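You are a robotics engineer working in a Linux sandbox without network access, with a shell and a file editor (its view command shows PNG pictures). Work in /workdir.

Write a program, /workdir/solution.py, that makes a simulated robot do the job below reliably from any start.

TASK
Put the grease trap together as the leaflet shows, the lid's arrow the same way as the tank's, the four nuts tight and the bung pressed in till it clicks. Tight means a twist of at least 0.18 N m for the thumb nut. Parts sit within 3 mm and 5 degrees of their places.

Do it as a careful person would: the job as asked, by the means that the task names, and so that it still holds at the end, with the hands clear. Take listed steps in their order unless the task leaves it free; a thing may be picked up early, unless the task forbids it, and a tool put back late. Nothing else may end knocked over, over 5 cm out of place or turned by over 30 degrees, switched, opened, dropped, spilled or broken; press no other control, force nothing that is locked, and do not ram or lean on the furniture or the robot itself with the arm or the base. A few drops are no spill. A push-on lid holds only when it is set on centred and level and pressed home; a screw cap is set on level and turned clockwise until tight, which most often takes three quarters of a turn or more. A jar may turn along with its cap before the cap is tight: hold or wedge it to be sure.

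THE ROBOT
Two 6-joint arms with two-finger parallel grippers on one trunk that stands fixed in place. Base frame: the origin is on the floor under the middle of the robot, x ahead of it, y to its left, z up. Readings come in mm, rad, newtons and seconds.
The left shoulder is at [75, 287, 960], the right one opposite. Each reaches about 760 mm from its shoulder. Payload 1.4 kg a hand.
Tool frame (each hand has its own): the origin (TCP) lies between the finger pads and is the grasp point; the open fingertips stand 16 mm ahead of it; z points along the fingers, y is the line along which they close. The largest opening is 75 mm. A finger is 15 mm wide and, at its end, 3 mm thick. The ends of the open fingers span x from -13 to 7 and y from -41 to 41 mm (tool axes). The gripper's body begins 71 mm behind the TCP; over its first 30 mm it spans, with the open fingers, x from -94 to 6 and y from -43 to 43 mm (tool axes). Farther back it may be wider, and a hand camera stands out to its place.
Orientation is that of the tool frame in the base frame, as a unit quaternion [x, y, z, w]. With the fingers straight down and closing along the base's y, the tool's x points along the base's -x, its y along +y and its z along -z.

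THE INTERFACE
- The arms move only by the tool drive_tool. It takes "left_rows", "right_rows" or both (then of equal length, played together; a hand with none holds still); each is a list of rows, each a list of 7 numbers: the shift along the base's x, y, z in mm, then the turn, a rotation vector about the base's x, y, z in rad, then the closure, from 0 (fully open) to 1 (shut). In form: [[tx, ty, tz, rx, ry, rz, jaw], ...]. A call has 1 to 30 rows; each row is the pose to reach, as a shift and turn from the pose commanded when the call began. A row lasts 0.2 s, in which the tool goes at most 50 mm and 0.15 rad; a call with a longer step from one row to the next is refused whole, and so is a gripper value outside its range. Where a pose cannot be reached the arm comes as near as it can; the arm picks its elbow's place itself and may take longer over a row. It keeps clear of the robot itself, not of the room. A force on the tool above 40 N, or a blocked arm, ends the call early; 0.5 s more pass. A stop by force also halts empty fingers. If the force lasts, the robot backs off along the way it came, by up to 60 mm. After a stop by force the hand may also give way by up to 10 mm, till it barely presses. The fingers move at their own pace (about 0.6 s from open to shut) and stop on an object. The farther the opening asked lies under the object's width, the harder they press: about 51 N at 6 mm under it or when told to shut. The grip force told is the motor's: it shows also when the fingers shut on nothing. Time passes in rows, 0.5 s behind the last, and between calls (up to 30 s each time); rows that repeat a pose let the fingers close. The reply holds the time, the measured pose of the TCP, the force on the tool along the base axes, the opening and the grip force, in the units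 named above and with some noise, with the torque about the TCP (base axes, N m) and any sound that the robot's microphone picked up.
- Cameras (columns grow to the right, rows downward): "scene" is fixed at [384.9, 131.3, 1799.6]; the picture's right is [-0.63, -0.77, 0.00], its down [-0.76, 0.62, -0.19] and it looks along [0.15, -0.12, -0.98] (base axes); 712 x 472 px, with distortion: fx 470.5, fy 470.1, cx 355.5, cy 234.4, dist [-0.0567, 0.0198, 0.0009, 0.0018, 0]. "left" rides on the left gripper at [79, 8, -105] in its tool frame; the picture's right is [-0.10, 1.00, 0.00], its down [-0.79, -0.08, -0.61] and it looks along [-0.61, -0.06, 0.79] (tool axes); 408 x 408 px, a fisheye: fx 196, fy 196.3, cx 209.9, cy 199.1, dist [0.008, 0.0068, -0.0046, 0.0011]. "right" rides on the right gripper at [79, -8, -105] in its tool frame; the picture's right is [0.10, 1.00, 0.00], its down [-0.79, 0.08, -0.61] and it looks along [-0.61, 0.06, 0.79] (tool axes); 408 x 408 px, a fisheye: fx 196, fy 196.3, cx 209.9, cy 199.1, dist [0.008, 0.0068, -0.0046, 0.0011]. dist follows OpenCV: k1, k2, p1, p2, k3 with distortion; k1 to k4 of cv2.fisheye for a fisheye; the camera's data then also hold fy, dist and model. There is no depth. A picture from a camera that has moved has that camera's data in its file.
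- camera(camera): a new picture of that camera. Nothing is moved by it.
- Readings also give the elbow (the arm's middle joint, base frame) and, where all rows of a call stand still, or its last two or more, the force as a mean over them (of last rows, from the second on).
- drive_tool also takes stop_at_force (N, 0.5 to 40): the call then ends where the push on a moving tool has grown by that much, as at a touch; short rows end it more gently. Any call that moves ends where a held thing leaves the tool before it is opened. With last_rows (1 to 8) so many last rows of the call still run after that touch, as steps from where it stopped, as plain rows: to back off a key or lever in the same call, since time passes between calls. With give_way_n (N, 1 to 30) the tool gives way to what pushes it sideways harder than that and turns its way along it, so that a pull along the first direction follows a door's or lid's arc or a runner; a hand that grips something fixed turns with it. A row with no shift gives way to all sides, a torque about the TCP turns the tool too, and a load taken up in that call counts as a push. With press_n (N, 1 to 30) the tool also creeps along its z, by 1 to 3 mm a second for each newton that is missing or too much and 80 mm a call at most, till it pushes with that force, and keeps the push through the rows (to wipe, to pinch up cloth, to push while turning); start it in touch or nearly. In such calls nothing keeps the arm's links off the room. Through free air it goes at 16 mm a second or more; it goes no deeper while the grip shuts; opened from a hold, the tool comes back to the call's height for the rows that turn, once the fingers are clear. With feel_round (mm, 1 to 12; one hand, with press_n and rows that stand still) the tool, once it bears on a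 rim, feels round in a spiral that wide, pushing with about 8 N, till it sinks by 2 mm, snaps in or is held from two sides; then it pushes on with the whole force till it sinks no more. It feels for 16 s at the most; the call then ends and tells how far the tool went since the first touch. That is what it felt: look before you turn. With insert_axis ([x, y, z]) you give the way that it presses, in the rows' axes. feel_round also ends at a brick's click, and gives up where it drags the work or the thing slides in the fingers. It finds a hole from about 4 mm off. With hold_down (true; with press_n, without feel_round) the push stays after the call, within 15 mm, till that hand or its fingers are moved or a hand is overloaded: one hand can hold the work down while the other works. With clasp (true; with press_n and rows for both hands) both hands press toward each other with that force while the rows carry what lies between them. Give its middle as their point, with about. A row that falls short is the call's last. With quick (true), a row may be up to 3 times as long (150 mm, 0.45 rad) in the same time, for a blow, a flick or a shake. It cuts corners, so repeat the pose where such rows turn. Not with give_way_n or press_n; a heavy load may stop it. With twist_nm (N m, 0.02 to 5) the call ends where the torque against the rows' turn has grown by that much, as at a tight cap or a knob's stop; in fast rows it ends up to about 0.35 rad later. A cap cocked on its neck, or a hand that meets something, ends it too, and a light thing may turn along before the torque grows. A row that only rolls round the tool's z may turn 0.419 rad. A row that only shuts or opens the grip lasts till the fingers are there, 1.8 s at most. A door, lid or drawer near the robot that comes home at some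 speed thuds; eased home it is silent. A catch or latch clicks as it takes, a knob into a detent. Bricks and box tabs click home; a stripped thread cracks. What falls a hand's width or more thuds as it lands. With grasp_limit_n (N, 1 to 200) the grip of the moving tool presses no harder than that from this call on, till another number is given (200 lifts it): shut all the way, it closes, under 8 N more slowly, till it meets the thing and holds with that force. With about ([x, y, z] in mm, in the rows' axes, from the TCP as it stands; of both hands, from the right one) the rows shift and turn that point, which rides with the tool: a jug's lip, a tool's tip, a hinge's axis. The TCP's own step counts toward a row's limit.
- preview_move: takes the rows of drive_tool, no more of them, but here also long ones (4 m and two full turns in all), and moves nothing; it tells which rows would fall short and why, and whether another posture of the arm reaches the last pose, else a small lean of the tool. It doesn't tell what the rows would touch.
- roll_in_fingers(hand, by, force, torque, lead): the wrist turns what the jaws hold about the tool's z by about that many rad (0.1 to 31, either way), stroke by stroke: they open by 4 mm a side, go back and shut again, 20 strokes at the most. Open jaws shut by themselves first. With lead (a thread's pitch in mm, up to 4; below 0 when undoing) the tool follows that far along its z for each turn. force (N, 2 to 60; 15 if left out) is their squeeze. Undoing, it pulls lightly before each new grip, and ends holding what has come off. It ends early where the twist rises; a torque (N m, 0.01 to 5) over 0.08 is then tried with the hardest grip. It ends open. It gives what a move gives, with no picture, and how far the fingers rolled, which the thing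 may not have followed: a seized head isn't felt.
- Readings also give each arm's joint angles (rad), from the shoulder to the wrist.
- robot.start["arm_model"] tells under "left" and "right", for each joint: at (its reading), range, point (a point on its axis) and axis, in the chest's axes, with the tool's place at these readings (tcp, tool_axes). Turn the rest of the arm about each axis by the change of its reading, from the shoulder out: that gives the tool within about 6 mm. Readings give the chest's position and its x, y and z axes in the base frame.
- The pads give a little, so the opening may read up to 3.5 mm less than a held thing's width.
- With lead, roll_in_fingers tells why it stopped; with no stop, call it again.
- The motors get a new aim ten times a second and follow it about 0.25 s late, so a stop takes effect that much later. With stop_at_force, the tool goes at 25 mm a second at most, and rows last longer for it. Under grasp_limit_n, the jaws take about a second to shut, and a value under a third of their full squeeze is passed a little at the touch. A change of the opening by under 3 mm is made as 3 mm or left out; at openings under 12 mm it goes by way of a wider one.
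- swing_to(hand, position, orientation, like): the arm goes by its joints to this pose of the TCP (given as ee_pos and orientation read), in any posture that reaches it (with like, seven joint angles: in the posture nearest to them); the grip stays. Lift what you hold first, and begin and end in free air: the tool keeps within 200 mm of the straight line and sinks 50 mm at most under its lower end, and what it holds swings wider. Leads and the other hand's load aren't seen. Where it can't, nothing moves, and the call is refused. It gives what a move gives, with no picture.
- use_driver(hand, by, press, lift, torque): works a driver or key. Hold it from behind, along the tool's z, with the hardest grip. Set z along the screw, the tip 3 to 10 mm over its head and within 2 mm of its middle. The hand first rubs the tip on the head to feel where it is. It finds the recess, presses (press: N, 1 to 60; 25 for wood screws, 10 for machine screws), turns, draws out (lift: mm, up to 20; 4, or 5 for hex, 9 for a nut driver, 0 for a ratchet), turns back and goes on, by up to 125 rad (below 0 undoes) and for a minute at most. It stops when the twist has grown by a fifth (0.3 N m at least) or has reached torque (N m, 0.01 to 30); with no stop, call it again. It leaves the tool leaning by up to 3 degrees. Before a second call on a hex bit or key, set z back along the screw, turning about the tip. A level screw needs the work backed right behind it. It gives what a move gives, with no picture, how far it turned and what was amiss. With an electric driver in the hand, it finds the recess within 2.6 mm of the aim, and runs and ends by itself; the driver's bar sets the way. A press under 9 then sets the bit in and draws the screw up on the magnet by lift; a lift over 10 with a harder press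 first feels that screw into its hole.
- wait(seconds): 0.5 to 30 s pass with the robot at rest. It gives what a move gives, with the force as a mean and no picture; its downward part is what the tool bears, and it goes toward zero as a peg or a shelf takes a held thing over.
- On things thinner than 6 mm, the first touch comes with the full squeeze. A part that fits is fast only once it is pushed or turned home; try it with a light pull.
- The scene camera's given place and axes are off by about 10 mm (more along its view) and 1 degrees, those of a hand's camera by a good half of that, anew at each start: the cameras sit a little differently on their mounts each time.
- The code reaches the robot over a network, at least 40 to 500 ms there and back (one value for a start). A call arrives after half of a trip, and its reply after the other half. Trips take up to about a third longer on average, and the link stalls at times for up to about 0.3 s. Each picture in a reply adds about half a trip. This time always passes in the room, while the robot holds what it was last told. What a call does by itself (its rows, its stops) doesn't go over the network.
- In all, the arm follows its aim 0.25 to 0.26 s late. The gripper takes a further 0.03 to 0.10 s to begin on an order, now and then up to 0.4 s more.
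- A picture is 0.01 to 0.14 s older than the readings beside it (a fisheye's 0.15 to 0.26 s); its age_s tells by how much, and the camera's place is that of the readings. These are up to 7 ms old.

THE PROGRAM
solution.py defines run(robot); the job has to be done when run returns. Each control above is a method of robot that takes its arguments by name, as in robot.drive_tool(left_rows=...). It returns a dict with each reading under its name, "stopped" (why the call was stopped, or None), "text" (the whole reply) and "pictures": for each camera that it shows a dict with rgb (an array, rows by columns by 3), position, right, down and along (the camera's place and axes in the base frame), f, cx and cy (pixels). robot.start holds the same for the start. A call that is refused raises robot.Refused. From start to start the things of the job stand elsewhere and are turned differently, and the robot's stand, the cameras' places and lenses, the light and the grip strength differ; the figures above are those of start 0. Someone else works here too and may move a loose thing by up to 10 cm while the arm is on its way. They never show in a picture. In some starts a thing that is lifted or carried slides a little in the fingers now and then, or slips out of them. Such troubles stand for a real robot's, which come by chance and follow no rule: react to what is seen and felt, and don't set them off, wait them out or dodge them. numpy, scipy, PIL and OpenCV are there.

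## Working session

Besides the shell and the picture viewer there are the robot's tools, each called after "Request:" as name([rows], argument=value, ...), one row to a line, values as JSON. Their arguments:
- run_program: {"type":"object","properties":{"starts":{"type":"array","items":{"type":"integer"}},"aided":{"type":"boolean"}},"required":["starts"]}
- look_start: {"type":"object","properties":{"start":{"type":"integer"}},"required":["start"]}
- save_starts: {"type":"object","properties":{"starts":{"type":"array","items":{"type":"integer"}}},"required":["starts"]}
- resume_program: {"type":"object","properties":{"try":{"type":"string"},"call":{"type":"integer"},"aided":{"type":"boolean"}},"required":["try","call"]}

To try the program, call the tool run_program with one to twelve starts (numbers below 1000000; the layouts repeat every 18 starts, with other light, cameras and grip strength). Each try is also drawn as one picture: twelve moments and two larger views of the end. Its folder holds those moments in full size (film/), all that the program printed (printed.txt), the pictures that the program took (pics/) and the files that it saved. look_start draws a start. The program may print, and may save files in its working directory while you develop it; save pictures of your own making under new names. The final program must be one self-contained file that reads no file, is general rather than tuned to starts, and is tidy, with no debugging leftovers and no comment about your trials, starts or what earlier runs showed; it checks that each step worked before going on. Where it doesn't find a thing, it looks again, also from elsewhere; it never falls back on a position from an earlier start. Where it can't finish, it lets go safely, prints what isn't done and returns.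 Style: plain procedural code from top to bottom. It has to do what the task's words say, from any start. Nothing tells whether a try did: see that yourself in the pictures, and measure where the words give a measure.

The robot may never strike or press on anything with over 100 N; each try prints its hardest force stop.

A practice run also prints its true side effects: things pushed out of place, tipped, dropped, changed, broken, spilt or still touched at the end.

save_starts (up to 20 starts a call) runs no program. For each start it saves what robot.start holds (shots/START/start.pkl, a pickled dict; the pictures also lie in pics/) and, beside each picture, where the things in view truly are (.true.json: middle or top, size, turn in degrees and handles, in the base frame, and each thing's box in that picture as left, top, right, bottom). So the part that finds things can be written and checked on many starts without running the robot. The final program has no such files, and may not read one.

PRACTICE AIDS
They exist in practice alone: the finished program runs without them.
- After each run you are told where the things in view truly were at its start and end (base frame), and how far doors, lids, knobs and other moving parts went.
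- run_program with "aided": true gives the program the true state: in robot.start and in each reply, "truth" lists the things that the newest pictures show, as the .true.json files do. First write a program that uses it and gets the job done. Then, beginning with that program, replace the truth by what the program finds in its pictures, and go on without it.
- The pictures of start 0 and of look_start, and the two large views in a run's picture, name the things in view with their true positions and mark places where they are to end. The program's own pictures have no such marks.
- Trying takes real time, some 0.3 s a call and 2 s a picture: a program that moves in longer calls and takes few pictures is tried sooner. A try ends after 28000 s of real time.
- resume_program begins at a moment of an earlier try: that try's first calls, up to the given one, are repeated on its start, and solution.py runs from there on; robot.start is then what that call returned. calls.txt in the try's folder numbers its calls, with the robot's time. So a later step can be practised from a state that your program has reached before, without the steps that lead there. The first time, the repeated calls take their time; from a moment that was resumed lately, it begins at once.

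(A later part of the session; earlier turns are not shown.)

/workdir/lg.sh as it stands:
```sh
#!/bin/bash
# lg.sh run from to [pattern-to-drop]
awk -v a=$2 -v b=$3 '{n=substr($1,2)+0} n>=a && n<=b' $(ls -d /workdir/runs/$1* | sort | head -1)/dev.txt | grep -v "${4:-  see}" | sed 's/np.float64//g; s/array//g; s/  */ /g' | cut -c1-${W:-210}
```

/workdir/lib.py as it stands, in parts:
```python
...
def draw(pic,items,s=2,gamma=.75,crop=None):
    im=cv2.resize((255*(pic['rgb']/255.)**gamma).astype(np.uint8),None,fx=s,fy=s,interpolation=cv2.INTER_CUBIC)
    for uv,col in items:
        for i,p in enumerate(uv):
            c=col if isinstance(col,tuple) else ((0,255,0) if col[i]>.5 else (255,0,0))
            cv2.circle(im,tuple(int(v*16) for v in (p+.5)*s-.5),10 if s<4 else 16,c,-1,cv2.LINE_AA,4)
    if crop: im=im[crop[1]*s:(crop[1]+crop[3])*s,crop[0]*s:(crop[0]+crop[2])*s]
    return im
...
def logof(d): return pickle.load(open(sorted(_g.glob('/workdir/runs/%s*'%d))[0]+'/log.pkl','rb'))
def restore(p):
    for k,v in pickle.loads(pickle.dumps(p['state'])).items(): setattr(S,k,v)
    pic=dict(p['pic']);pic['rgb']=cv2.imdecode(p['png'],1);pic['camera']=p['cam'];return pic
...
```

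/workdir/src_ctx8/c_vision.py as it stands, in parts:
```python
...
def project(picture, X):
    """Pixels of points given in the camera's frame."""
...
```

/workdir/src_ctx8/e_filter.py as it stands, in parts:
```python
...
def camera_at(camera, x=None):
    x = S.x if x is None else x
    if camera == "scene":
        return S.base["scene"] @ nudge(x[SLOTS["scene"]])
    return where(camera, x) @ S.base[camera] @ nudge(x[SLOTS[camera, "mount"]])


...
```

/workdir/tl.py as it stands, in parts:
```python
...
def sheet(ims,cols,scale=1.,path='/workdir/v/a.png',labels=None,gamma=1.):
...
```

```bash
cd /workdir; W=200 ./lg.sh 038_start14 207 260 "^ \|^$" | sed 's/ F \[.*open/ open/; s/ lag \[.*//; s/\.00//g'
```

```text
[207] see left tank True 330 0.79 [ 1.2 -0.3 -0.1 0. -0.1 -0.1]
[207] see left pipe True 50 0.82 [-0. -0.2 0.5 0.4 0.2 -0. ]
[207] see left left True 85 0.85 [-0. -0. 0. -0. -0.1 -0. ]
[207] truth pipe [83.6 0.4 18. ] yaw 30 tilt 0 | belief [84.3 0.3 19.1] yaw -0.0 tilt 0.6
[207] left True [0.7 1.1 0.6]
[207] == done pipe t=296 real=197
[207] far 0 441.66
[207] plan lid 17.14 left lean 0.0 [-2.5 0. 16. ] 5 take reach/room 163 9.60 short 0 leave reach/room [40, 20] 13.90
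[209] see left board True 973 0.84 [-1.1 -0.4 -0.6 -0. 0.2 0. ]
[209] see left board True 186 0.81 [-0.5 0.3 -0. -0. 0.1 -0. ]
[209] see left tank True 263 0.82 [ 0.5 -0.1 0.1 0. -0.1 0. ]
[209] see left lid True 356 0.88 [-0.3 0.3 0.7 0.2 0. -0.3]
[211] see left board True 920 0.84 [-0. -0.7 -0.3 -0.1 0. -0. ]
[211] see left board True 191 0.79 [ 0.1 -0.1 -0. -0.1 -0. -0. ]
[211] see left tank True 224 0.84 [ 0.1 -0.2 -0.1 0. -0. -0. ]
[211] see left lid True 381 0.87 [ 0.1 0. 0.2 0. -0. -0. ]
[212] truth lid [-262.5 -43.8 0. ] yaw 90 tilt 0 | belief [-262.3 -42.8 0.1] yaw 90.1 tilt 0.0
[214] see left board True 702 0.84 [-0. -0.2 -0.1 -0. 0. -0. ]
[214] see left board True 121 0.87 [ 0.1 -0.1 -0.1 -0.1 -0. -0. ]
[214] see left tank True 138 0.79 [ 0.4 -0.1 -0.4 -0.1 0. -0. ]
[214] see left lid True 394 0.86 [ 0.1 0.1 0.2 -0. -0.1 0. ]
[214] see left left True 85 0.84 [-0. -0. 0. 0. -0. 0.]
[214] closing in [5.7 0.4 2.1 0.1 0.8 0. ] open 35.20 grip 0.10
[216] see left board True 691 0.85 [-0. 0.1 0. 0. -0. 0. ]
[216] see left board True 100 0.89 [ 0. 0.1 -0. 0. 0. -0. ]
[216] see left tank True 138 0.81 [ 0.2 0. -0.1 -0. 0. -0. ]
[216] see left lid True 403 0.86 [ 0.1 0.1 0.2 -0. -0.1 0. ]
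[216] see left left True 85 0.85 [-0. -0. 0. 0. -0. 0.]
[216] closing in [ 1.3 0.3 1. 0.1 -0.4 -0. ] open 35.20 grip 0
[216] closed in [ 1.3 0.3 1. 0.1 -0.4 -0. ]
[216] == round lid t=309 real=203
[217] shut open 15.80 grip 53.70
[218] lifted 0 26.52 [-0.2 0.2 -0.5 -0.1 0.3 0.1] open 15.80 grip 54.10
[220] see left board True 472 0.82 [-0. -0.4 0.1 -0. -0. -0. ]
[220] see left board True 105 0.75 [-0. 0. 0.1 0. 0. 0. ]
[220] see left lid True 383 0.87 [-0. -0.1 -0. 0.2 -0.2 0. ]
[220] load lid (384 0.87 78.1 [-0. -0.1 -0. 0. -0. 0. ]) (383 0.87 78.4 [-0. -0.1 -0. 0. -0. 0. ])
[220] truth lid [-262.5 -43.8 38. ] yaw 90 tilt 0 | belief [-263.2 -43.4 38.3] yaw 90.2 tilt 0.0
[220] == took lid t=314 real=206
[222] crept 1.98
[224] see left board True 200 0.85 [-0.3 -0.4 -0.4 -0.1 0. 0.1]
[224] see left board True 14 0.91 [ 0. 0. -0. 0. -0. -0.]
[224] see left tank True 164 0.85 [-0.4 -0. -0.4 -0. -0. 0.2]
[225] see left tank True 164 0.86 [ 0. -0. -0.1 -0. -0. 0.1]
[225] load lid (387 0.41 -10.3 [ 0.2 0.4 -0.2 -0.1 -0. -0. ]) (355 0.88 61.9 [ 5.3 -0.1 0.6 0. -16.8 -0. ])
[225] SLID
[225] holds 16.70 8.85 -160.36
[225] TROUBLE lid the lid has shifted in the fingers
[225] == trouble lid t=322 real=213
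[226] far 0 441.34
[226] holds 16.70 8.85 -160.36
[228] see left board True 506 0.78 [ 0.2 -1.7 0.1 -0.1 -0. -0.2]
[228] see left board False 30 0.65 [0. 0. 0. 0. 0. 0.]
[228] see left tank True 279 0.84 [ 0. -0.6 0.1 0. -0.1 -0.1]
[232] plan lid 17.14 left lean 0.0 [-2.5 0. 16. ] 5 take reach/room 153 9.50 short 0 leave reach/room [41, 19] 13.90
[234] see left board False 965 0.54 [0. 0. 0. 0. 0. 0.]
[234] see left board False 960 0.55 [0. 0. 0. 0. 0. 0.]
[234] see left board False 185 0.67 [0. 0. 0. 0. 0. 0.]
[234] see left tank True 251 0.81 [-0.1 0.8 -0.6 0.1 0.1 0.1]
[234] guess lid [280.7 444.7 750. ] 64.60 304 0.32 -22.01
[234] guess lid [210.7 500.7 750. ] 54.73 365 0.40 -8.49
[234] guess lid [262.7 510.7 750. ] 88.29 276 0.39 -12.65
[234] guess lid [262.7 494.7 750. ] 88.29 327 0.40 -13.69
[234] guess lid [224.7 494.7 750. ] 58.68 365 0.39 -11.36
[234] guess lid [320.7 422.7 750. ] 62.62 217 0.38 -16.22
[234] see left lid False 364 0.39 [0. 0. 0. 0. 0. 0.]
[236] see left board False 748 0.65 [0. 0. 0. 0. 0. 0.]
[236] see left board True 747 0.66 [-0.7 -0.3 0.6 0. 0. 0. ]
[236] see left board True 83 0.76 [-0.3 -0.1 0.4 -0. -0. 0. ]
[236] see left tank True 311 0.84 [ 0.1 0. -0.2 -0. 0. -0. ]
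[236] see left lid False 205 0.38 [0. 0. 0. 0. 0. 0.]
[236] guess lid [280.6 528.7 750. ] -36.08 217 0.44 -0.04
[236] guess lid [346.6 480.7 750. ] -32.13 138 0.41 -3.51
[236] guess lid [238.6 510.7 750. ] 52.75 211 0.41 -4.62
[236] guess lid [258.6 522.7 750. ] 68.55 237 0.42 -7.99
[236] guess lid [226.6 520.7 750. ] 52.75 206 0.45 -0.76
[236] guess lid [378.6 522.7 750. ] -32.13 134 0.40 -6.21
[238] see left board False 757 0.60 [0. 0. 0. 0. 0. 0.]
[238] see left board True 759 0.61 [ 0.2 0.6 -0.9 0. 0.1 -0. ]
[238] see left board True 164 0.79 [ 0.6 -0. 0.5 0.1 -0. -0. ]
[238] see left tank True 199 0.82 [-0.2 0.1 -0.8 -0. 0.1 -0. ]
[238] see left lid False 241 0.44 [0. 0. 0. 0. 0. 0.]
[238] guess lid [278.8 530.8 750. ] -36.09 182 0.47 5.11
[238] guess lid [222.8 524.8 750. ] 52.74 209 0.46 3.10
[238] guess lid [294.8 520.8 750. ] -36.09 149 0.47 5.17
[238] guess lid [208.8 494.8 750. ] 52.74 232 0.43 -5.27
[238] guess lid [280.8 440.8 750. ] 56.69 159 0.44 -3.31
[238] guess lid [256.8 522.8 750. ] 72.48 222 0.43 -6.96
[240] see left board False 890 0.68 [0. 0. 0. 0. 0. 0.]
[240] see left board True 893 0.69 [-0.4 -1.5 -0.3 -0.1 0.1 -0.1]
[240] see left board False 98 0.65 [0. 0. 0. 0. 0. 0.]
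[240] see left tank True 337 0.89 [-0.3 0.2 -0. 0. 0. -0. ]
[240] see left lid False 214 0.39 [0. 0. 0. 0. 0. 0.]
[240] guess lid [224.8 532.8 750. ] 44.84 167 0.46 -3.25
[240] guess lid [206.8 516.8 750. ] 44.84 239 0.44 -3.79
[240] guess lid [204.8 548.8 750. ] 46.81 166 0.43 -5.20
[240] guess lid [334.8 552.8 750. ] -4.51 153 0.37 -8.78
[240] guess lid [322.8 556.8 750. ] -8.46 163 0.35 -12.23
[240] guess lid [256.8 564.8 750. ] 42.87 204 0.43 -4.53
[242] see left board False 764 0.66 [0. 0. 0. 0. 0. 0.]
[242] see left board True 761 0.65 [ 0.8 0.1 0.3 0. -0.1 -0.1]
[242] see left board True 84 0.74 [-0.6 0.1 0.3 0. 0. 0.1]
[242] see left tank True 314 0.85 [-0.1 -0.2 -0.2 -0. 0. -0.1]
[242] see left lid False 205 0.40 [0. 0. 0. 0. 0. 0.]
[242] guess lid [250.8 504.8 750. ] 66.55 238 0.40 -8.22
[242] guess lid [346.8 480.8 750. ] 143.54 134 0.47 0.91
[242] guess lid [276.8 530.8 750. ] -36.10 219 0.47 3.50
[242] guess lid [256.8 522.8 750. ] 68.53 240 0.42 -7
[242] guess lid [226.8 520.8 750. ] 54.71 208 0.45 -0.79
[242] guess lid [362.8 500.8 750. ] -30.17 142 0.39 -8.62
[244] see scene board True 644 0.75 [-0.1 -0.3 0.2 -0.1 -0. 0. ]
[244] see scene board True 133 0.87 [-0.1 -0.2 0. 0. 0. 0.1]
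[244] see scene tank True 234 0.85 [-0.1 -0.1 -0.1 -0.1 -0.1 0. ]
[244] see scene lid False 66 0.36 [0. 0. 0. 0. 0. 0.]
[244] guess lid [221. 532.7 751. ] 40.96 72 0.66 11.66
[244] guess lid [237. 546.7 751. ] 42.93 61 0.76 15.32
[244] guess lid [207. 520.7 751. ] 40.96 78 0.59 9.60
[244] guess lid [507. 468.7 751. ] -24.19 29 0.65 2.76
[244] guess lid [399. 534.7 751. ] 40.96 44 0.70 4.85
[244] see scene lid True 62 0.76 [ 1.2 0.7 0. -0. 0. -0.5]
[244] TROUBLE lid the lid was not where it was thought to be
[244] == trouble lid t=368 real=254
[246] far 0 441.22
[246] plan lid 17.08 left lean 0.0 [-2.5 0. 16. ] 5 take reach/room 170 9.70 short 0 leave reach/room [41, 19] 13.90
[248] see left board False 858 0.50 [0. 0. 0. 0. 0. 0.]
[248] see left board False 860 0.51 [0. 0. 0. 0. 0. 0.]
[248] see left board False 76 0.45 [0. 0. 0. 0. 0. 0.]
[248] see left tank True 246 0.83 [-1. -0. -1.4 0. 0.2 -0. ]
[248] guess lid [287.4 634. 751. ] 41.23 188 0.36 -16.21
[248] guess lid [263.4 526. 751. ] 70.84 296 0.39 -10.74
[248] guess lid [263.4 510. 751. ] 86.63 305 0.41 -8.01
[248] guess lid [283.4 622. 751. ] 49.13 192 0.39 -14.30
[248] guess lid [271.4 446. 751. ] 53.07 274 0.35 -11.77
[248] guess lid [265.4 490. 751. ] 86.63 329 0.38 -12.18
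[248] see left lid False 355 0.36 [0. 0. 0. 0. 0. 0.]
[250] see left board False 653 0.66 [0. 0. 0. 0. 0. 0.]
[250] see left board True 650 0.66 [ 1.6 -0.5 0.8 -0.1 -0.2 -0. ]
[250] see left board True 23 0.89 [-0.3 0.2 0.2 0.1 0. -0. ]
[250] see left tank True 295 0.85 [-0.3 -0.2 -0.2 -0. 0. -0. ]
[250] see left lid False 212 0.31 [0. 0. 0. 0. 0. 0.]
[250] guess lid [277.4 531.9 751. ] -37.73 229 0.47 2.02
[250] guess lid [251.4 509.9 751. ] 68.87 234 0.41 -8.05
[250] guess lid [225.4 523.9 751. ] 55.05 204 0.44 -0.23
[250] guess lid [257.4 527.9 751. ] 70.84 236 0.42 -6.83
[250] guess lid [379.4 527.9 751. ] -31.81 175 0.43 -8.43
[250] guess lid [269.4 561.9 751. ] 68.87 246 0.43 -11.78
[252] see left board False 712 0.60 [0. 0. 0. 0. 0. 0.]
[252] see left board True 709 0.60 [-0.1 0.7 -0.9 0. 0.1 0. ]
[252] see left board True 113 0.77 [ 0.5 0.1 0.3 0.1 -0. -0.1]
[252] see left tank True 207 0.81 [-0.2 0.1 -0.6 -0. 0.1 -0. ]
[252] see left lid False 233 0.33 [0. 0. 0. 0. 0. 0.]
[252] guess lid [227.5 523.9 751. ] 53.07 245 0.48 4.30
[252] guess lid [273.5 533.9 751. ] -35.76 196 0.47 7.12
[252] guess lid [289.5 511.9 751. ] -25.89 191 0.45 -0.13
[252] guess lid [209.5 497.9 751. ] 53.07 247 0.44 -1.63
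[252] guess lid [281.5 443.9 751. ] 55.05 161 0.42 -3.04
[252] guess lid [223.5 489.9 751. ] 55.05 203 0.38 -10.60
[254] see left board False 697 0.68 [0. 0. 0. 0. 0. 0.]
[254] see left board True 698 0.68 [ 0.9 -0.9 0.2 -0.1 -0.2 0.1]
[254] see left board False 43 0.54 [0. 0. 0. 0. 0. 0.]
[254] see left tank True 270 0.88 [-0.8 -0.3 0.1 -0. 0. -0. ]
[254] see left lid False 178 0.45 [0. 0. 0. 0. 0. 0.]
[254] guess lid [225.5 527.9 751. ] 51.10 251 0.49 1.60
[254] guess lid [203.5 543.9 751. ] 49.13 246 0.47 -1.24
[254] guess lid [277.5 531.9 751. ] -35.76 184 0.41 -3.48
[254] guess lid [225.5 575.9 751. ] -39.71 184 0.36 -13.02
[254] guess lid [269.5 493.9 751. ] 51.10 210 0.40 -5.46
[254] guess lid [173.5 525.9 751. ] -33.78 228 0.39 -10.23
[256] see left board False 701 0.64 [0. 0. 0. 0. 0. 0.]
[256] see left board True 699 0.64 [-0.1 -0.1 0.8 -0. -0.1 0.1]
[256] see left board True 26 0.88 [-0.7 -0.2 0.1 0. 0.1 -0. ]
[256] see left tank True 296 0.85 [ 0.1 0.1 0. -0. -0. 0. ]
[256] see left lid False 239 0.31 [0. 0. 0. 0. 0. 0.]
[256] guess lid [279.5 531.9 751. ] -35.76 233 0.47 2.47
[256] guess lid [259.5 523.9 751. ] 68.87 242 0.43 -8.94
[256] guess lid [225.5 523.9 751. ] 53.07 207 0.45 -1.34
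[256] guess lid [293.5 545.9 751. ] -47.60 205 0.39 -10.50
[256] guess lid [237.5 537.9 751. ] 51.10 218 0.40 -10.29
[256] guess lid [385.5 531.9 751. ] -31.81 171 0.41 -9.14
[258] see scene board True 597 0.82 [-0. 0. -0. -0. -0. -0.]
[258] see scene board True 128 0.87 [-0. -0. 0. 0. 0. 0.]
[258] see scene tank True 235 0.85 [-0. -0. -0.1 -0.1 -0. 0. ]
[258] see scene lid True 57 0.73 [ 0.8 0.2 0. -0. 0. -0. ]
[258] TROUBLE lid the lid was not where it was thought to be
[258] == trouble lid t=403 real=285
[260] far 0 441.20
[260] plan lid 17.08 left lean 0.0 [-2.5 0. 16. ] 5 take reach/room 169 9.70 short 0 leave reach/room [41, 20] 13.90
```

```bash
cd /workdir; W=200 ./lg.sh 038_start6 938 1030 "^ \|^$\|  see" | sed 's/ F \[.*open/ open/; s/ lag \[.*//; s/\.00//g'
```

```text
[938] == done near left nut t=1636 real=1080
[938] plan bung 11.17 right lean 0.0 [ 0. 0. 19.4] 30 take reach/room 148 5.90 short 0 leave reach/room [43, 31] 3.80
[944] truth bung [ 147.8 -138.8 0.5] yaw 3 tilt 0 | belief [ 148.7 -138.8 -0.3] yaw 3.4 tilt 0.4
[946] closing in [-1.1 -0.4 -0. -0. -0.1 0.4] open 35.70 grip 0.10
[946] closed in [-1.1 -0.4 -0. -0. -0.1 0.4]
[946] == round bung t=1651 real=1087
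[947] shut open 15 grip 49.80
[948] lifted 0 26.28 [-0.8 -1.1 0.1 0.2 -0.1 0.1] open 15 grip 49.90
[950] load bung (49 0.58 3.4 [-0.2 0.3 -0. -0.1 -0.1 0. ]) (47 0.54 2.4 [-0.8 1.3 -0.8 2.6 1.5 -0. ])
[950] truth bung [ 151.8 -146.3 37.5] yaw 3 tilt 1 | belief [ 152.8 -145.6 37.7] yaw 3.2 tilt 0.1
[950] == took bung t=1657 real=1091
[952] crept 3.50
[955] load bung (49 0.64 5.1 [-0.3 0.4 -0.1 -0. -0. 0. ]) (43 0.67 5.3 [-0.6 1.2 -0.4 -0.1 -0.2 0. ])
[955] truth bung [ 84.6 1.8 141.5] yaw 0 tilt 1 | belief [ 83.6 1.4 142. ] yaw -0.6 tilt 0.3
[957] load bung (48 0.59 4.1 [ 0.1 -0.5 0. 0.3 0.1 0. ]) (55 0.70 7.6 [ 0.9 -1.8 0.8 2.7 1.5 -0. ])
[957] SLID
[957] holds 4.76 7.12 4.78
[957] truth bung [ 84.9 -0.2 118.5] yaw -1 tilt 1 | belief [ 85.1 -2.6 119.6] yaw -0.5 tilt 2.6
[962] load bung (57 0.67 8.1 [ 0. -0.1 0. 0.5 0.3 0. ]) (52 0.72 7.8 [-0.9 1.6 -0.3 6.2 3.7 0. ])
[962] truth bung [ 80.8 0.2 120.5] yaw 0 tilt 1 | belief [ 81.4 -1.8 120.7] yaw 0.1 tilt 2.8
[967] load bung (56 0.66 7.9 [-0.1 0.3 -0. 0.4 0.4 0. ]) (52 0.74 9.3 [-0.5 0.9 -0. 5.6 3.2 0. ])
[967] truth bung [ 80.6 1.2 123.5] yaw 0 tilt 0 | belief [ 80.9 -0.9 124.6] yaw 0.2 tilt 3.1
[972] load bung (56 0.65 6.9 [-0. -0. -0. 0.8 0.5 0. ]) (52 0.74 8.9 [-0.7 1.2 -0.2 5.8 3.4 0. ])
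[972] SLID
[972] holds 11.17 7.05 -110.15
[972] TROUBLE bung the bung has shifted in the fingers
[972] == trouble bung t=1682 real=1115
[973] holds 11.17 7.05 -110.15
[979] plan bung 10.99 right lean 0.0 [-0. 0. 19.4] 30 take reach/room 147 6 short 0 leave reach/room [44, 32] 3.70
[984] truth bung [ 146.8 -138.9 0.5] yaw 63 tilt 0 | belief [ 147.9 -138.4 -0.5] yaw 63.1 tilt 0.4
[986] closing in [ 0. -0.9 -0.4 -0.1 -0.1 -0.2] open 36.40 grip 0
[986] closed in [ 0. -0.9 -0.4 -0.1 -0.1 -0.2]
[986] == round bung t=1710 real=1130
[987] shut open 14.70 grip 49.90
[988] lifted 0 26.39 [-0.3 0.3 -0.3 0.1 -0.1 -0.1] open 14.70 grip 50.10
[990] load bung (44 0.59 3.6 [-0. 0.1 -0.2 -0.3 -0.2 0. ]) (47 0.53 2.3 [-0.4 0.5 -0.7 -0.9 -0.5 -0. ])
[990] truth bung [ 151.7 -145.3 38.5] yaw 64 tilt 1 | belief [ 151.5 -145.1 38.2] yaw 2.9 tilt 0.6
[990] == took bung t=1716 real=1134
[993] load bung (43 0.65 4.6 [-0.1 0.1 -0.1 -0.2 -0.2 0. ]) (44 0.58 3.7 [-0.7 0.9 -0.7 -0.5 -0.3 -0. ])
[993] truth bung [ 81.6 1.4 145.5] yaw 60 tilt 1 | belief [ 79.6 1.2 145.9] yaw -0.4 tilt 0.6
[995] load bung (50 0.64 6.2 [ 0. -0.4 0.2 -0.5 -0.3 0. ]) (52 0.62 5.5 [ 0.5 -1.2 0.3 2.8 1.6 -0. ])
[995] truth bung [ 82. -1.6 121.5] yaw 61 tilt 1 | belief [ 80.7 -0.8 122.2] yaw -0.4 tilt 0.1
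[998] load bung (50 0.65 6.1 [ 0.1 -0.4 0.1 -0.5 -0.3 0. ]) (50 0.65 6.3 [ 1.5 -2.8 1. -2.9 -1.7 0. ])
[998] truth bung [ 81. -1.7 124.5] yaw 61 tilt 1 | belief [ 79.6 -0.6 124.5] yaw 0.0 tilt 0.4
[1000] load bung (50 0.65 6.3 [ 0.1 -0.4 0.1 -0.5 -0.3 0. ]) (50 0.67 6.7 [ 1.5 -2.9 1. -3. -1.8 0. ])
[1000] truth bung [ 83.4 -4.4 118.5] yaw 61 tilt 1 | belief [ 82.4 -3.8 118.2] yaw -0.0 tilt 1.0
[1000] in hole [4.7 6.2 0. ] open 16.40 grip 50.20
[1002] load bung (50 0.59 4.2 [ 0.2 -0.6 -0.2 0.1 0.1 -0. ]) (50 0.72 6.4 [ 0.5 -0.8 0.1 4.7 2.8 -0. ])
[1002] SLID
[1002] holds 5.73 6.89 4.26
[1002] truth bung [ 83.4 -4.4 118.5] yaw 61 tilt 1 | belief [ 83.2 -5. 117.8] yaw -0.0 tilt 4.9
[1002] press 8 [4.8 5.9 0.1] open 16.40 grip 49.90
[1004] load bung (54 0.65 7.2 [-0. -0.2 0.1 0.8 0.4 0. ]) (50 0.74 10.4 [-0.6 0.9 -0.1 4.2 2.4 -0. ])
[1004] SLID
[1004] holds 10.63 6.89 -49.87
[1004] TROUBLE bung the bung has shifted in the fingers
[1004] == trouble bung t=1738 real=1156
[1005] holds 10.63 6.89 -49.87
[1007] crept 1.61
[1013] plan bung 10.75 right lean 0.0 [-0. 0. 19.4] 30 take reach/room 146 5.40 short 0 leave reach/room [44, 32] 3.70
[1015] guess bung [ 421.8 -169. 753. ] -34.12 51 0.65 6.62
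[1015] guess bung [ 475.8 -147. 753. ] -34.12 39 0.30 -3.49
[1017] guess bung [ 420.8 -170.3 753. ] -34.14 58 0.65 8.13
[1017] guess bung [ 444.8 -156.3 753. ] -34.14 48 0.31 -4.45
[1017] guess bung [ 466.8 -150.3 753. ] -34.14 43 0.38 -1.65
[1019] truth bung [ 146.8 -138.9 3.5] yaw 123 tilt 11 | belief [ 144.8 -136.6 -0.3] yaw 62.9 tilt 0.6
[1021] closing in [-2.1 -1.1 1.3 0.2 -0.4 0.3] open 36.40 grip 0
[1024] closing in [ 1.6 0.1 0.9 0.3 0.6 -0.1] open 36.40 grip 0
[1024] closed in [ 1.6 0.1 0.9 0.3 0.6 -0.1]
[1024] == round bung t=1772 real=1175
[1025] shut open 25.20 grip 50.30
[1025] TROUBLE bung the bung is not in the fingers
[1025] == trouble bung t=1775 real=1175
[1027] plan bung 10.54 right lean 0.0 [-0. 0. 19.4] 30 take reach/room 150 4 short 0 leave reach/room [44, 32] 3.70
```

```bash
cd /workdir; cat show.py; python3 show.py 038_start14 234 236 238 raw=1
```

```text
"""show.py run n1 n2 ... [crop=x,y,w,h] [s=2] [raw=1]"""
from lib import *
import sys
L=logof(sys.argv[1]);ns=[int(a) for a in sys.argv[2:] if '=' not in a];o=dict(a.split('=') for a in sys.argv[2:] if '=' in a)
crop=eval(o['crop']) if 'crop' in o else None;s=int(o.get('s',1 if crop is None else 3));ims=[];lab=[]
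for p in L['pics']:
    if p['n'] in ns or not ns:
        pic=restore(p);ims.append(draw(pic,[] if 'raw' in o else [(f['uv'],f['matches']) for f in p['fits'] if 'uv' in f],s,crop=crop));lab.append(p['n'])
sheet(ims,int(o.get('cols',min(len(ims),max(1,1700//ims[0].shape[1])))),labels=lab)
```

View /workdir/v/a.png

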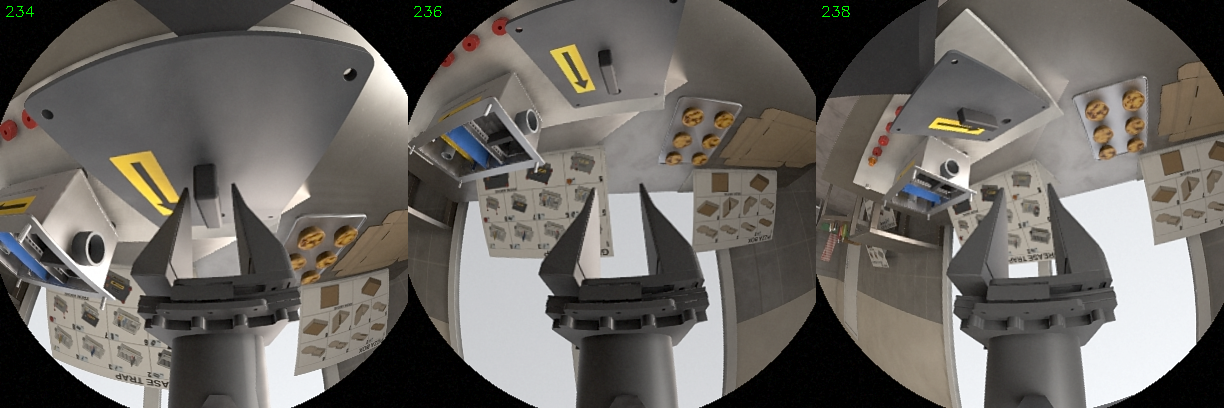

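```bash
cd /workdir; cat > s37.py <<'EOF'
from lib import *
import sys
L=logof(sys.argv[1]);a,b=int(sys.argv[3]),int(sys.argv[4])
for p in L['pics']:
    if a<=p['n']<=b:
        for t in p['truth'] or []:
            if sys.argv[2] in t['name'] and 'leaflet' not in t['name']: print(p['n'],{k:v for k,v in t.items() if k in('centre','yaw','tilt')})
EOF
python3 s37.py 038_start14 lid 209 312; python3 show.py 038_start14 220 225 228 244 raw=1
```

```text
209 {'centre': [236.0, 516.0, 768.0], 'yaw': 53.0, 'tilt': 0}
211 {'centre': [236.0, 516.0, 768.0], 'yaw': 53.0, 'tilt': 0}
214 {'centre': [236.0, 516.0, 768.0], 'yaw': 53.0, 'tilt': 0}
216 {'centre': [236.0, 516.0, 768.0], 'yaw': 53.0, 'tilt': 0}
220 {'centre': [236.0, 516.0, 806.0], 'yaw': 53.0, 'tilt': 0}
222 {'centre': [419.0, 346.0, 923.0], 'yaw': -37.0, 'tilt': 13}
224 {'centre': [419.0, 346.0, 923.0], 'yaw': -37.0, 'tilt': 13}
225 {'centre': [419.0, 346.0, 923.0], 'yaw': -37.0, 'tilt': 13}
228 {'centre': [231.0, 511.0, 820.0], 'yaw': 54.0, 'tilt': 26}
234 {'centre': [231.0, 512.0, 820.0], 'yaw': 54.0, 'tilt': 26}
236 {'centre': [231.0, 512.0, 820.0], 'yaw': 54.0, 'tilt': 26}
238 {'centre': [232.0, 512.0, 820.0], 'yaw': 54.0, 'tilt': 26}
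240 {'centre': [232.0, 513.0, 820.0], 'yaw': 54.0, 'tilt': 26}
242 {'centre': [232.0, 513.0, 820.0], 'yaw': 54.0, 'tilt': 26}
244 {'centre': [232.0, 513.0, 820.0], 'yaw': 54.0, 'tilt': 26}
248 {'centre': [232.0, 513.0, 820.0], 'yaw': 54.0, 'tilt': 26}
250 {'centre': [233.0, 514.0, 820.0], 'yaw': 54.0, 'tilt': 26}
252 {'centre': [233.0, 514.0, 820.0], 'yaw': 54.0, 'tilt': 26}
254 {'centre': [233.0, 514.0, 820.0], 'yaw': 54.0, 'tilt': 26}
256 {'centre': [233.0, 514.0, 820.0], 'yaw': 54.0, 'tilt': 26}
258 {'centre': [233.0, 515.0, 820.0], 'yaw': 54.0, 'tilt': 26}
262 {'centre': [233.0, 515.0, 819.0], 'yaw': 54.0, 'tilt': 26}
264 {'centre': [234.0, 515.0, 819.0], 'yaw': 54.0, 'tilt': 26}
266 {'centre': [234.0, 515.0, 819.0], 'yaw': 54.0, 'tilt': 26}
268 {'centre': [234.0, 516.0, 819.0], 'yaw': 54.0, 'tilt': 26}
270 {'centre': [234.0, 516.0, 819.0], 'yaw': 54.0, 'tilt': 26}
272 {'centre': [234.0, 516.0, 819.0], 'yaw': 54.0, 'tilt': 26}
276 {'centre': [234.0, 516.0, 819.0], 'yaw': 54.0, 'tilt': 26}
278 {'centre': [235.0, 516.0, 819.0], 'yaw': 54.0, 'tilt': 26}
280 {'centre': [235.0, 516.0, 819.0], 'yaw': 54.0, 'tilt': 26}
282 {'centre': [235.0, 517.0, 819.0], 'yaw': 54.0, 'tilt': 26}
284 {'centre': [235.0, 517.0, 819.0], 'yaw': 54.0, 'tilt': 26}
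286 {'centre': [235.0, 517.0, 819.0], 'yaw': 54.0, 'tilt': 25}
290 {'centre': [235.0, 517.0, 819.0], 'yaw': 54.0, 'tilt': 25}
292 {'centre': [235.0, 517.0, 819.0], 'yaw': 54.0, 'tilt': 25}
294 {'centre': [236.0, 518.0, 819.0], 'yaw': 54.0, 'tilt': 25}
296 {'centre': [236.0, 518.0, 819.0], 'yaw': 54.0, 'tilt': 25}
298 {'centre': [236.0, 518.0, 819.0], 'yaw': 54.0, 'tilt': 25}
300 {'centre': [236.0, 518.0, 819.0], 'yaw': 54.0, 'tilt': 25}
302 {'centre': [236.0, 518.0, 819.0], 'yaw': 54.0, 'tilt': 25}
306 {'centre': [236.0, 518.0, 818.0], 'yaw': 54.0, 'tilt': 25}
308 {'centre': [236.0, 519.0, 818.0], 'yaw': 54.0, 'tilt': 25}
310 {'centre': [236.0, 519.0, 818.0], 'yaw': 54.0, 'tilt': 25}
312 {'centre': [242.0, 525.0, 768.0], 'yaw': 54.0, 'tilt': 0}
```

View /workdir/v/a.png

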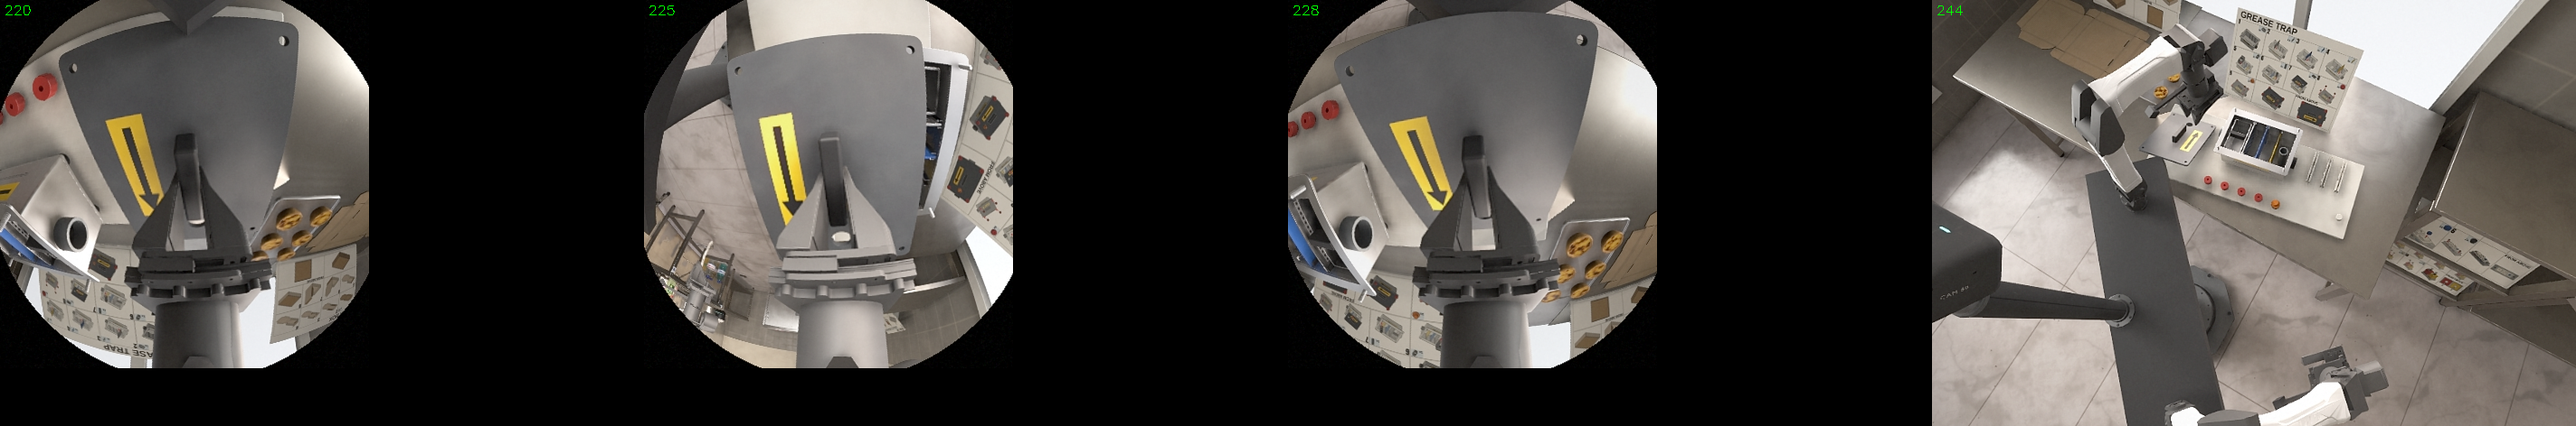

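```bash
cd /workdir; python3 - <<'EOF'
from lib import *
L=logof('038_start14')
P={p['n']:p for p in L['pics']}
a=draw(restore(P[244]),[],2)
cv2.imwrite('v/a.png',a[:,:,::-1] if False else a[:,:,::-1])
ims=[draw(restore(P[n]),[],2) for n in (209,211,220,238)]
sheet(ims,2,labels=[209,211,220,238],name='v/b.png') if 'name' in sheet.__code__.co_varnames else print(sheet.__code__.co_varnames)
EOF
cat tl.py | head -30
```

```text
('ims', 'cols', 'scale', 'path', 'labels', 'gamma', 'out', 'i', 'im', 'H', 'W', 'o')
import pickle,cv2,numpy as np,glob,sys
np.set_printoptions(precision=2,suppress=True,linewidth=200)
def rundir(n): return glob.glob('/workdir/runs/%03d_*'%int(n))[0]
def load(n): return pickle.load(open(rundir(n)+'/log.pkl','rb'))
def sheet(ims,cols,scale=1.,path='/workdir/v/a.png',labels=None,gamma=1.):
    out=[]
    for i,im in enumerate(ims):
        im=np.ascontiguousarray(im[:,:,::-1])
        if gamma!=1: im=(255*(im/255.)**gamma).astype(np.uint8)
        if scale!=1: im=cv2.resize(im,None,fx=scale,fy=scale,interpolation=cv2.INTER_CUBIC if scale>1 else cv2.INTER_AREA)
        if labels is not None: cv2.putText(im,str(labels[i]),(4,16),0,0.5,(0,255,0),1)
        out.append(im)
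    H=max(o.shape[0] for o in out);W=max(o.shape[1] for o in out)
    out=[np.pad(o,((0,H-o.shape[0]),(0,W-o.shape[1]),(0,0))) for o in out]
    while len(out)%cols: out.append(np.zeros_like(out[0]))
    cv2.imwrite(path,np.vstack([np.hstack(out[i:i+cols]) for i in range(0,len(out),cols)]))
def plot(series,title='',w=300,h=220,line=True):
    im=np.full((h,w,3),255,np.uint8);xs=np.concatenate([np.asarray(s[0],float) for s in series]);ys=np.concatenate([np.asarray(s[1],float) for s in series])
    x0,x1,y0,y1=xs.min(),xs.max()+1e-9,ys.min(),ys.max()+1e-9
    X=lambda x:(36+(np.asarray(x)-x0)/(x1-x0)*(w-42));Y=lambda y:(h-16-(np.asarray(y)-y0)/(y1-y0)*(h-32))
    def ticks(a,b):
        s=10**np.floor(np.log10((b-a)/3));s*=1 if (b-a)/s<7 else 2 if (b-a)/s<14 else 5
        return np.arange(np.ceil(a/s)*s,b,s)
    for t in ticks(y0,y1): cv2.line(im,(36,int(Y(t))),(w,int(Y(t))),(220,220,220));cv2.putText(im,'%g'%round(t,4),(0,int(Y(t))+4),0,.35,(0,0,0))
    for t in ticks(x0,x1): cv2.line(im,(int(X(t)),14),(int(X(t)),h-14),(220,220,220));cv2.putText(im,'%g'%round(t,4),(int(X(t))-8,h-3),0,.35,(0,0,0))
    for s,c in zip(series,[(0,0,255),(255,0,0),(0,150,0),(200,0,200),(0,170,170),(0,0,0)]*3):
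        P=np.c_[X(s[0]),Y(s[1])].astype(int)
        if line: cv2.polylines(im,[P],False,c,1,cv2.LINE_AA)
        for p in P: cv2.circle(im,tuple(map(int,p)),1,c,-1)
    cv2.putText(im,title,(40,11),0,.4,(0,0,0));return im
```

View /workdir/v/a.png

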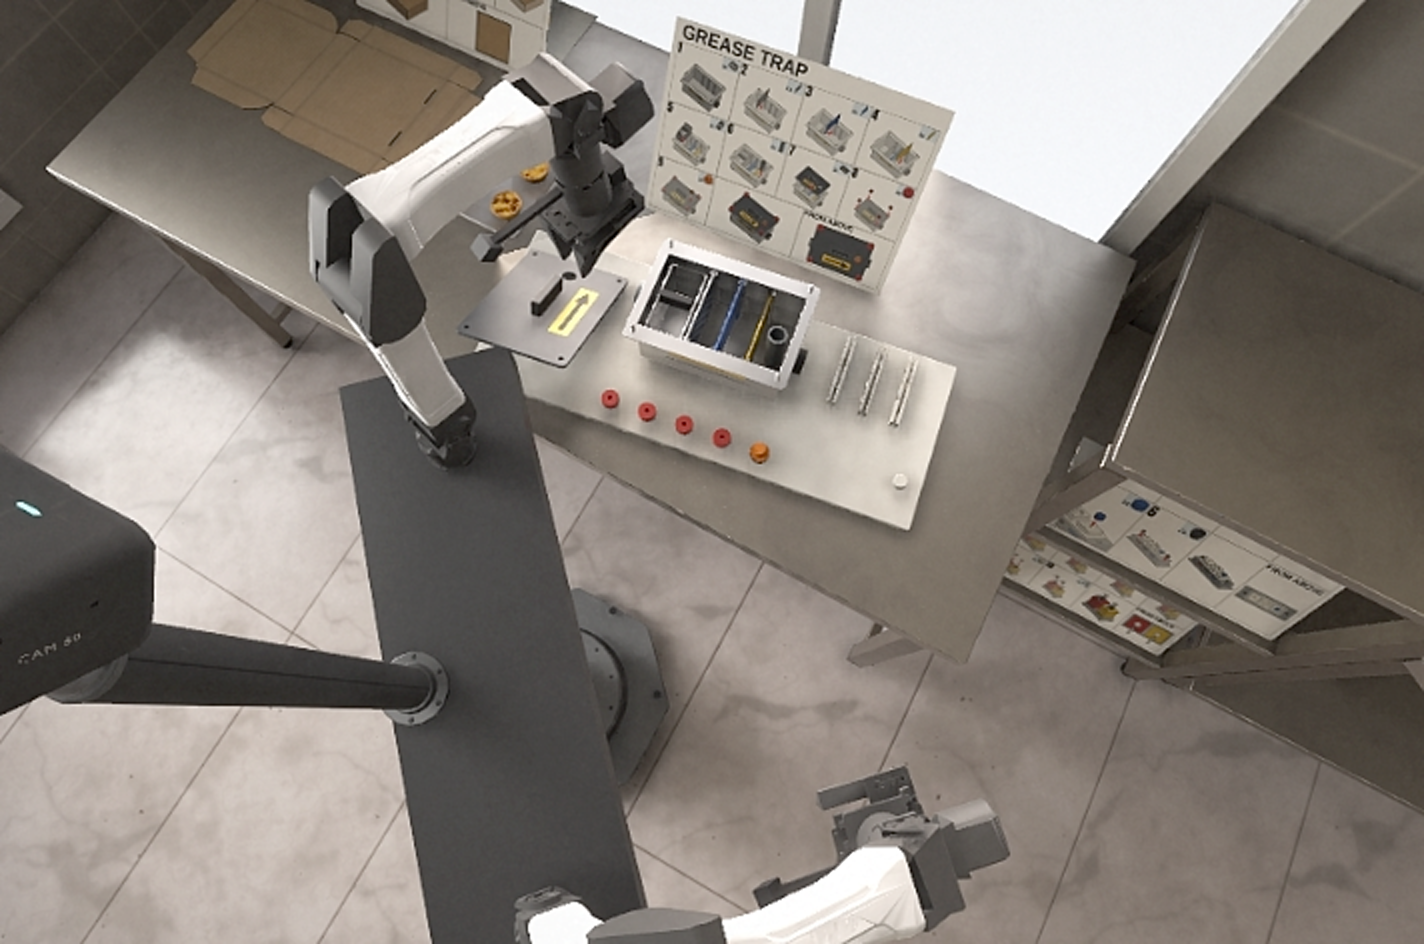

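```bash
cd /workdir; cat > s38.py <<'EOF'
from lib import *
from scipy.optimize import least_squares
L=logof('038_start14')
P={p['n']:p for p in L['pics']}
def ray(pic,uv):
    r=least_squares(lambda a:project(pic,np.array([np.sin(a[0]),np.sin(a[1])*np.cos(a[0]),np.cos(a[0])*np.cos(a[1])]))-uv,[0,0.]);a=r.x
    C=camera_at(pic['camera']);return C[:3,3],C[:3,:3]@np.array([np.sin(a[0]),np.sin(a[1])*np.cos(a[0]),np.cos(a[0])*np.cos(a[1])])
if __name__=='__main__':
    pic=restore(P[244])
    for z in (860,880,893):
        print(z,[ (lambda o,d:(o+d*(z-o[2])/d[2])[:2].round())(*ray(pic,np.array(uv)/2)) for uv in [(510,348),(342,388),(636,910),(428,940)]])
    ims=[draw(restore(P[n]),[],2) for n in (209,211,220,238)]
    sheet(ims,2,labels=[209,211,220,238])
EOF
python3 s38.py
```

```text
860 [array([160., 409.]), array([-80., 416.]), array([ 150., -330.]), array([ -89., -295.])]
880 [array([162., 399.]), array([-73., 405.]), array([ 152., -326.]), array([ -82., -292.])]
893 [array([164., 392.]), array([-68., 398.]), array([ 154., -323.]), array([ -77., -290.])]
```

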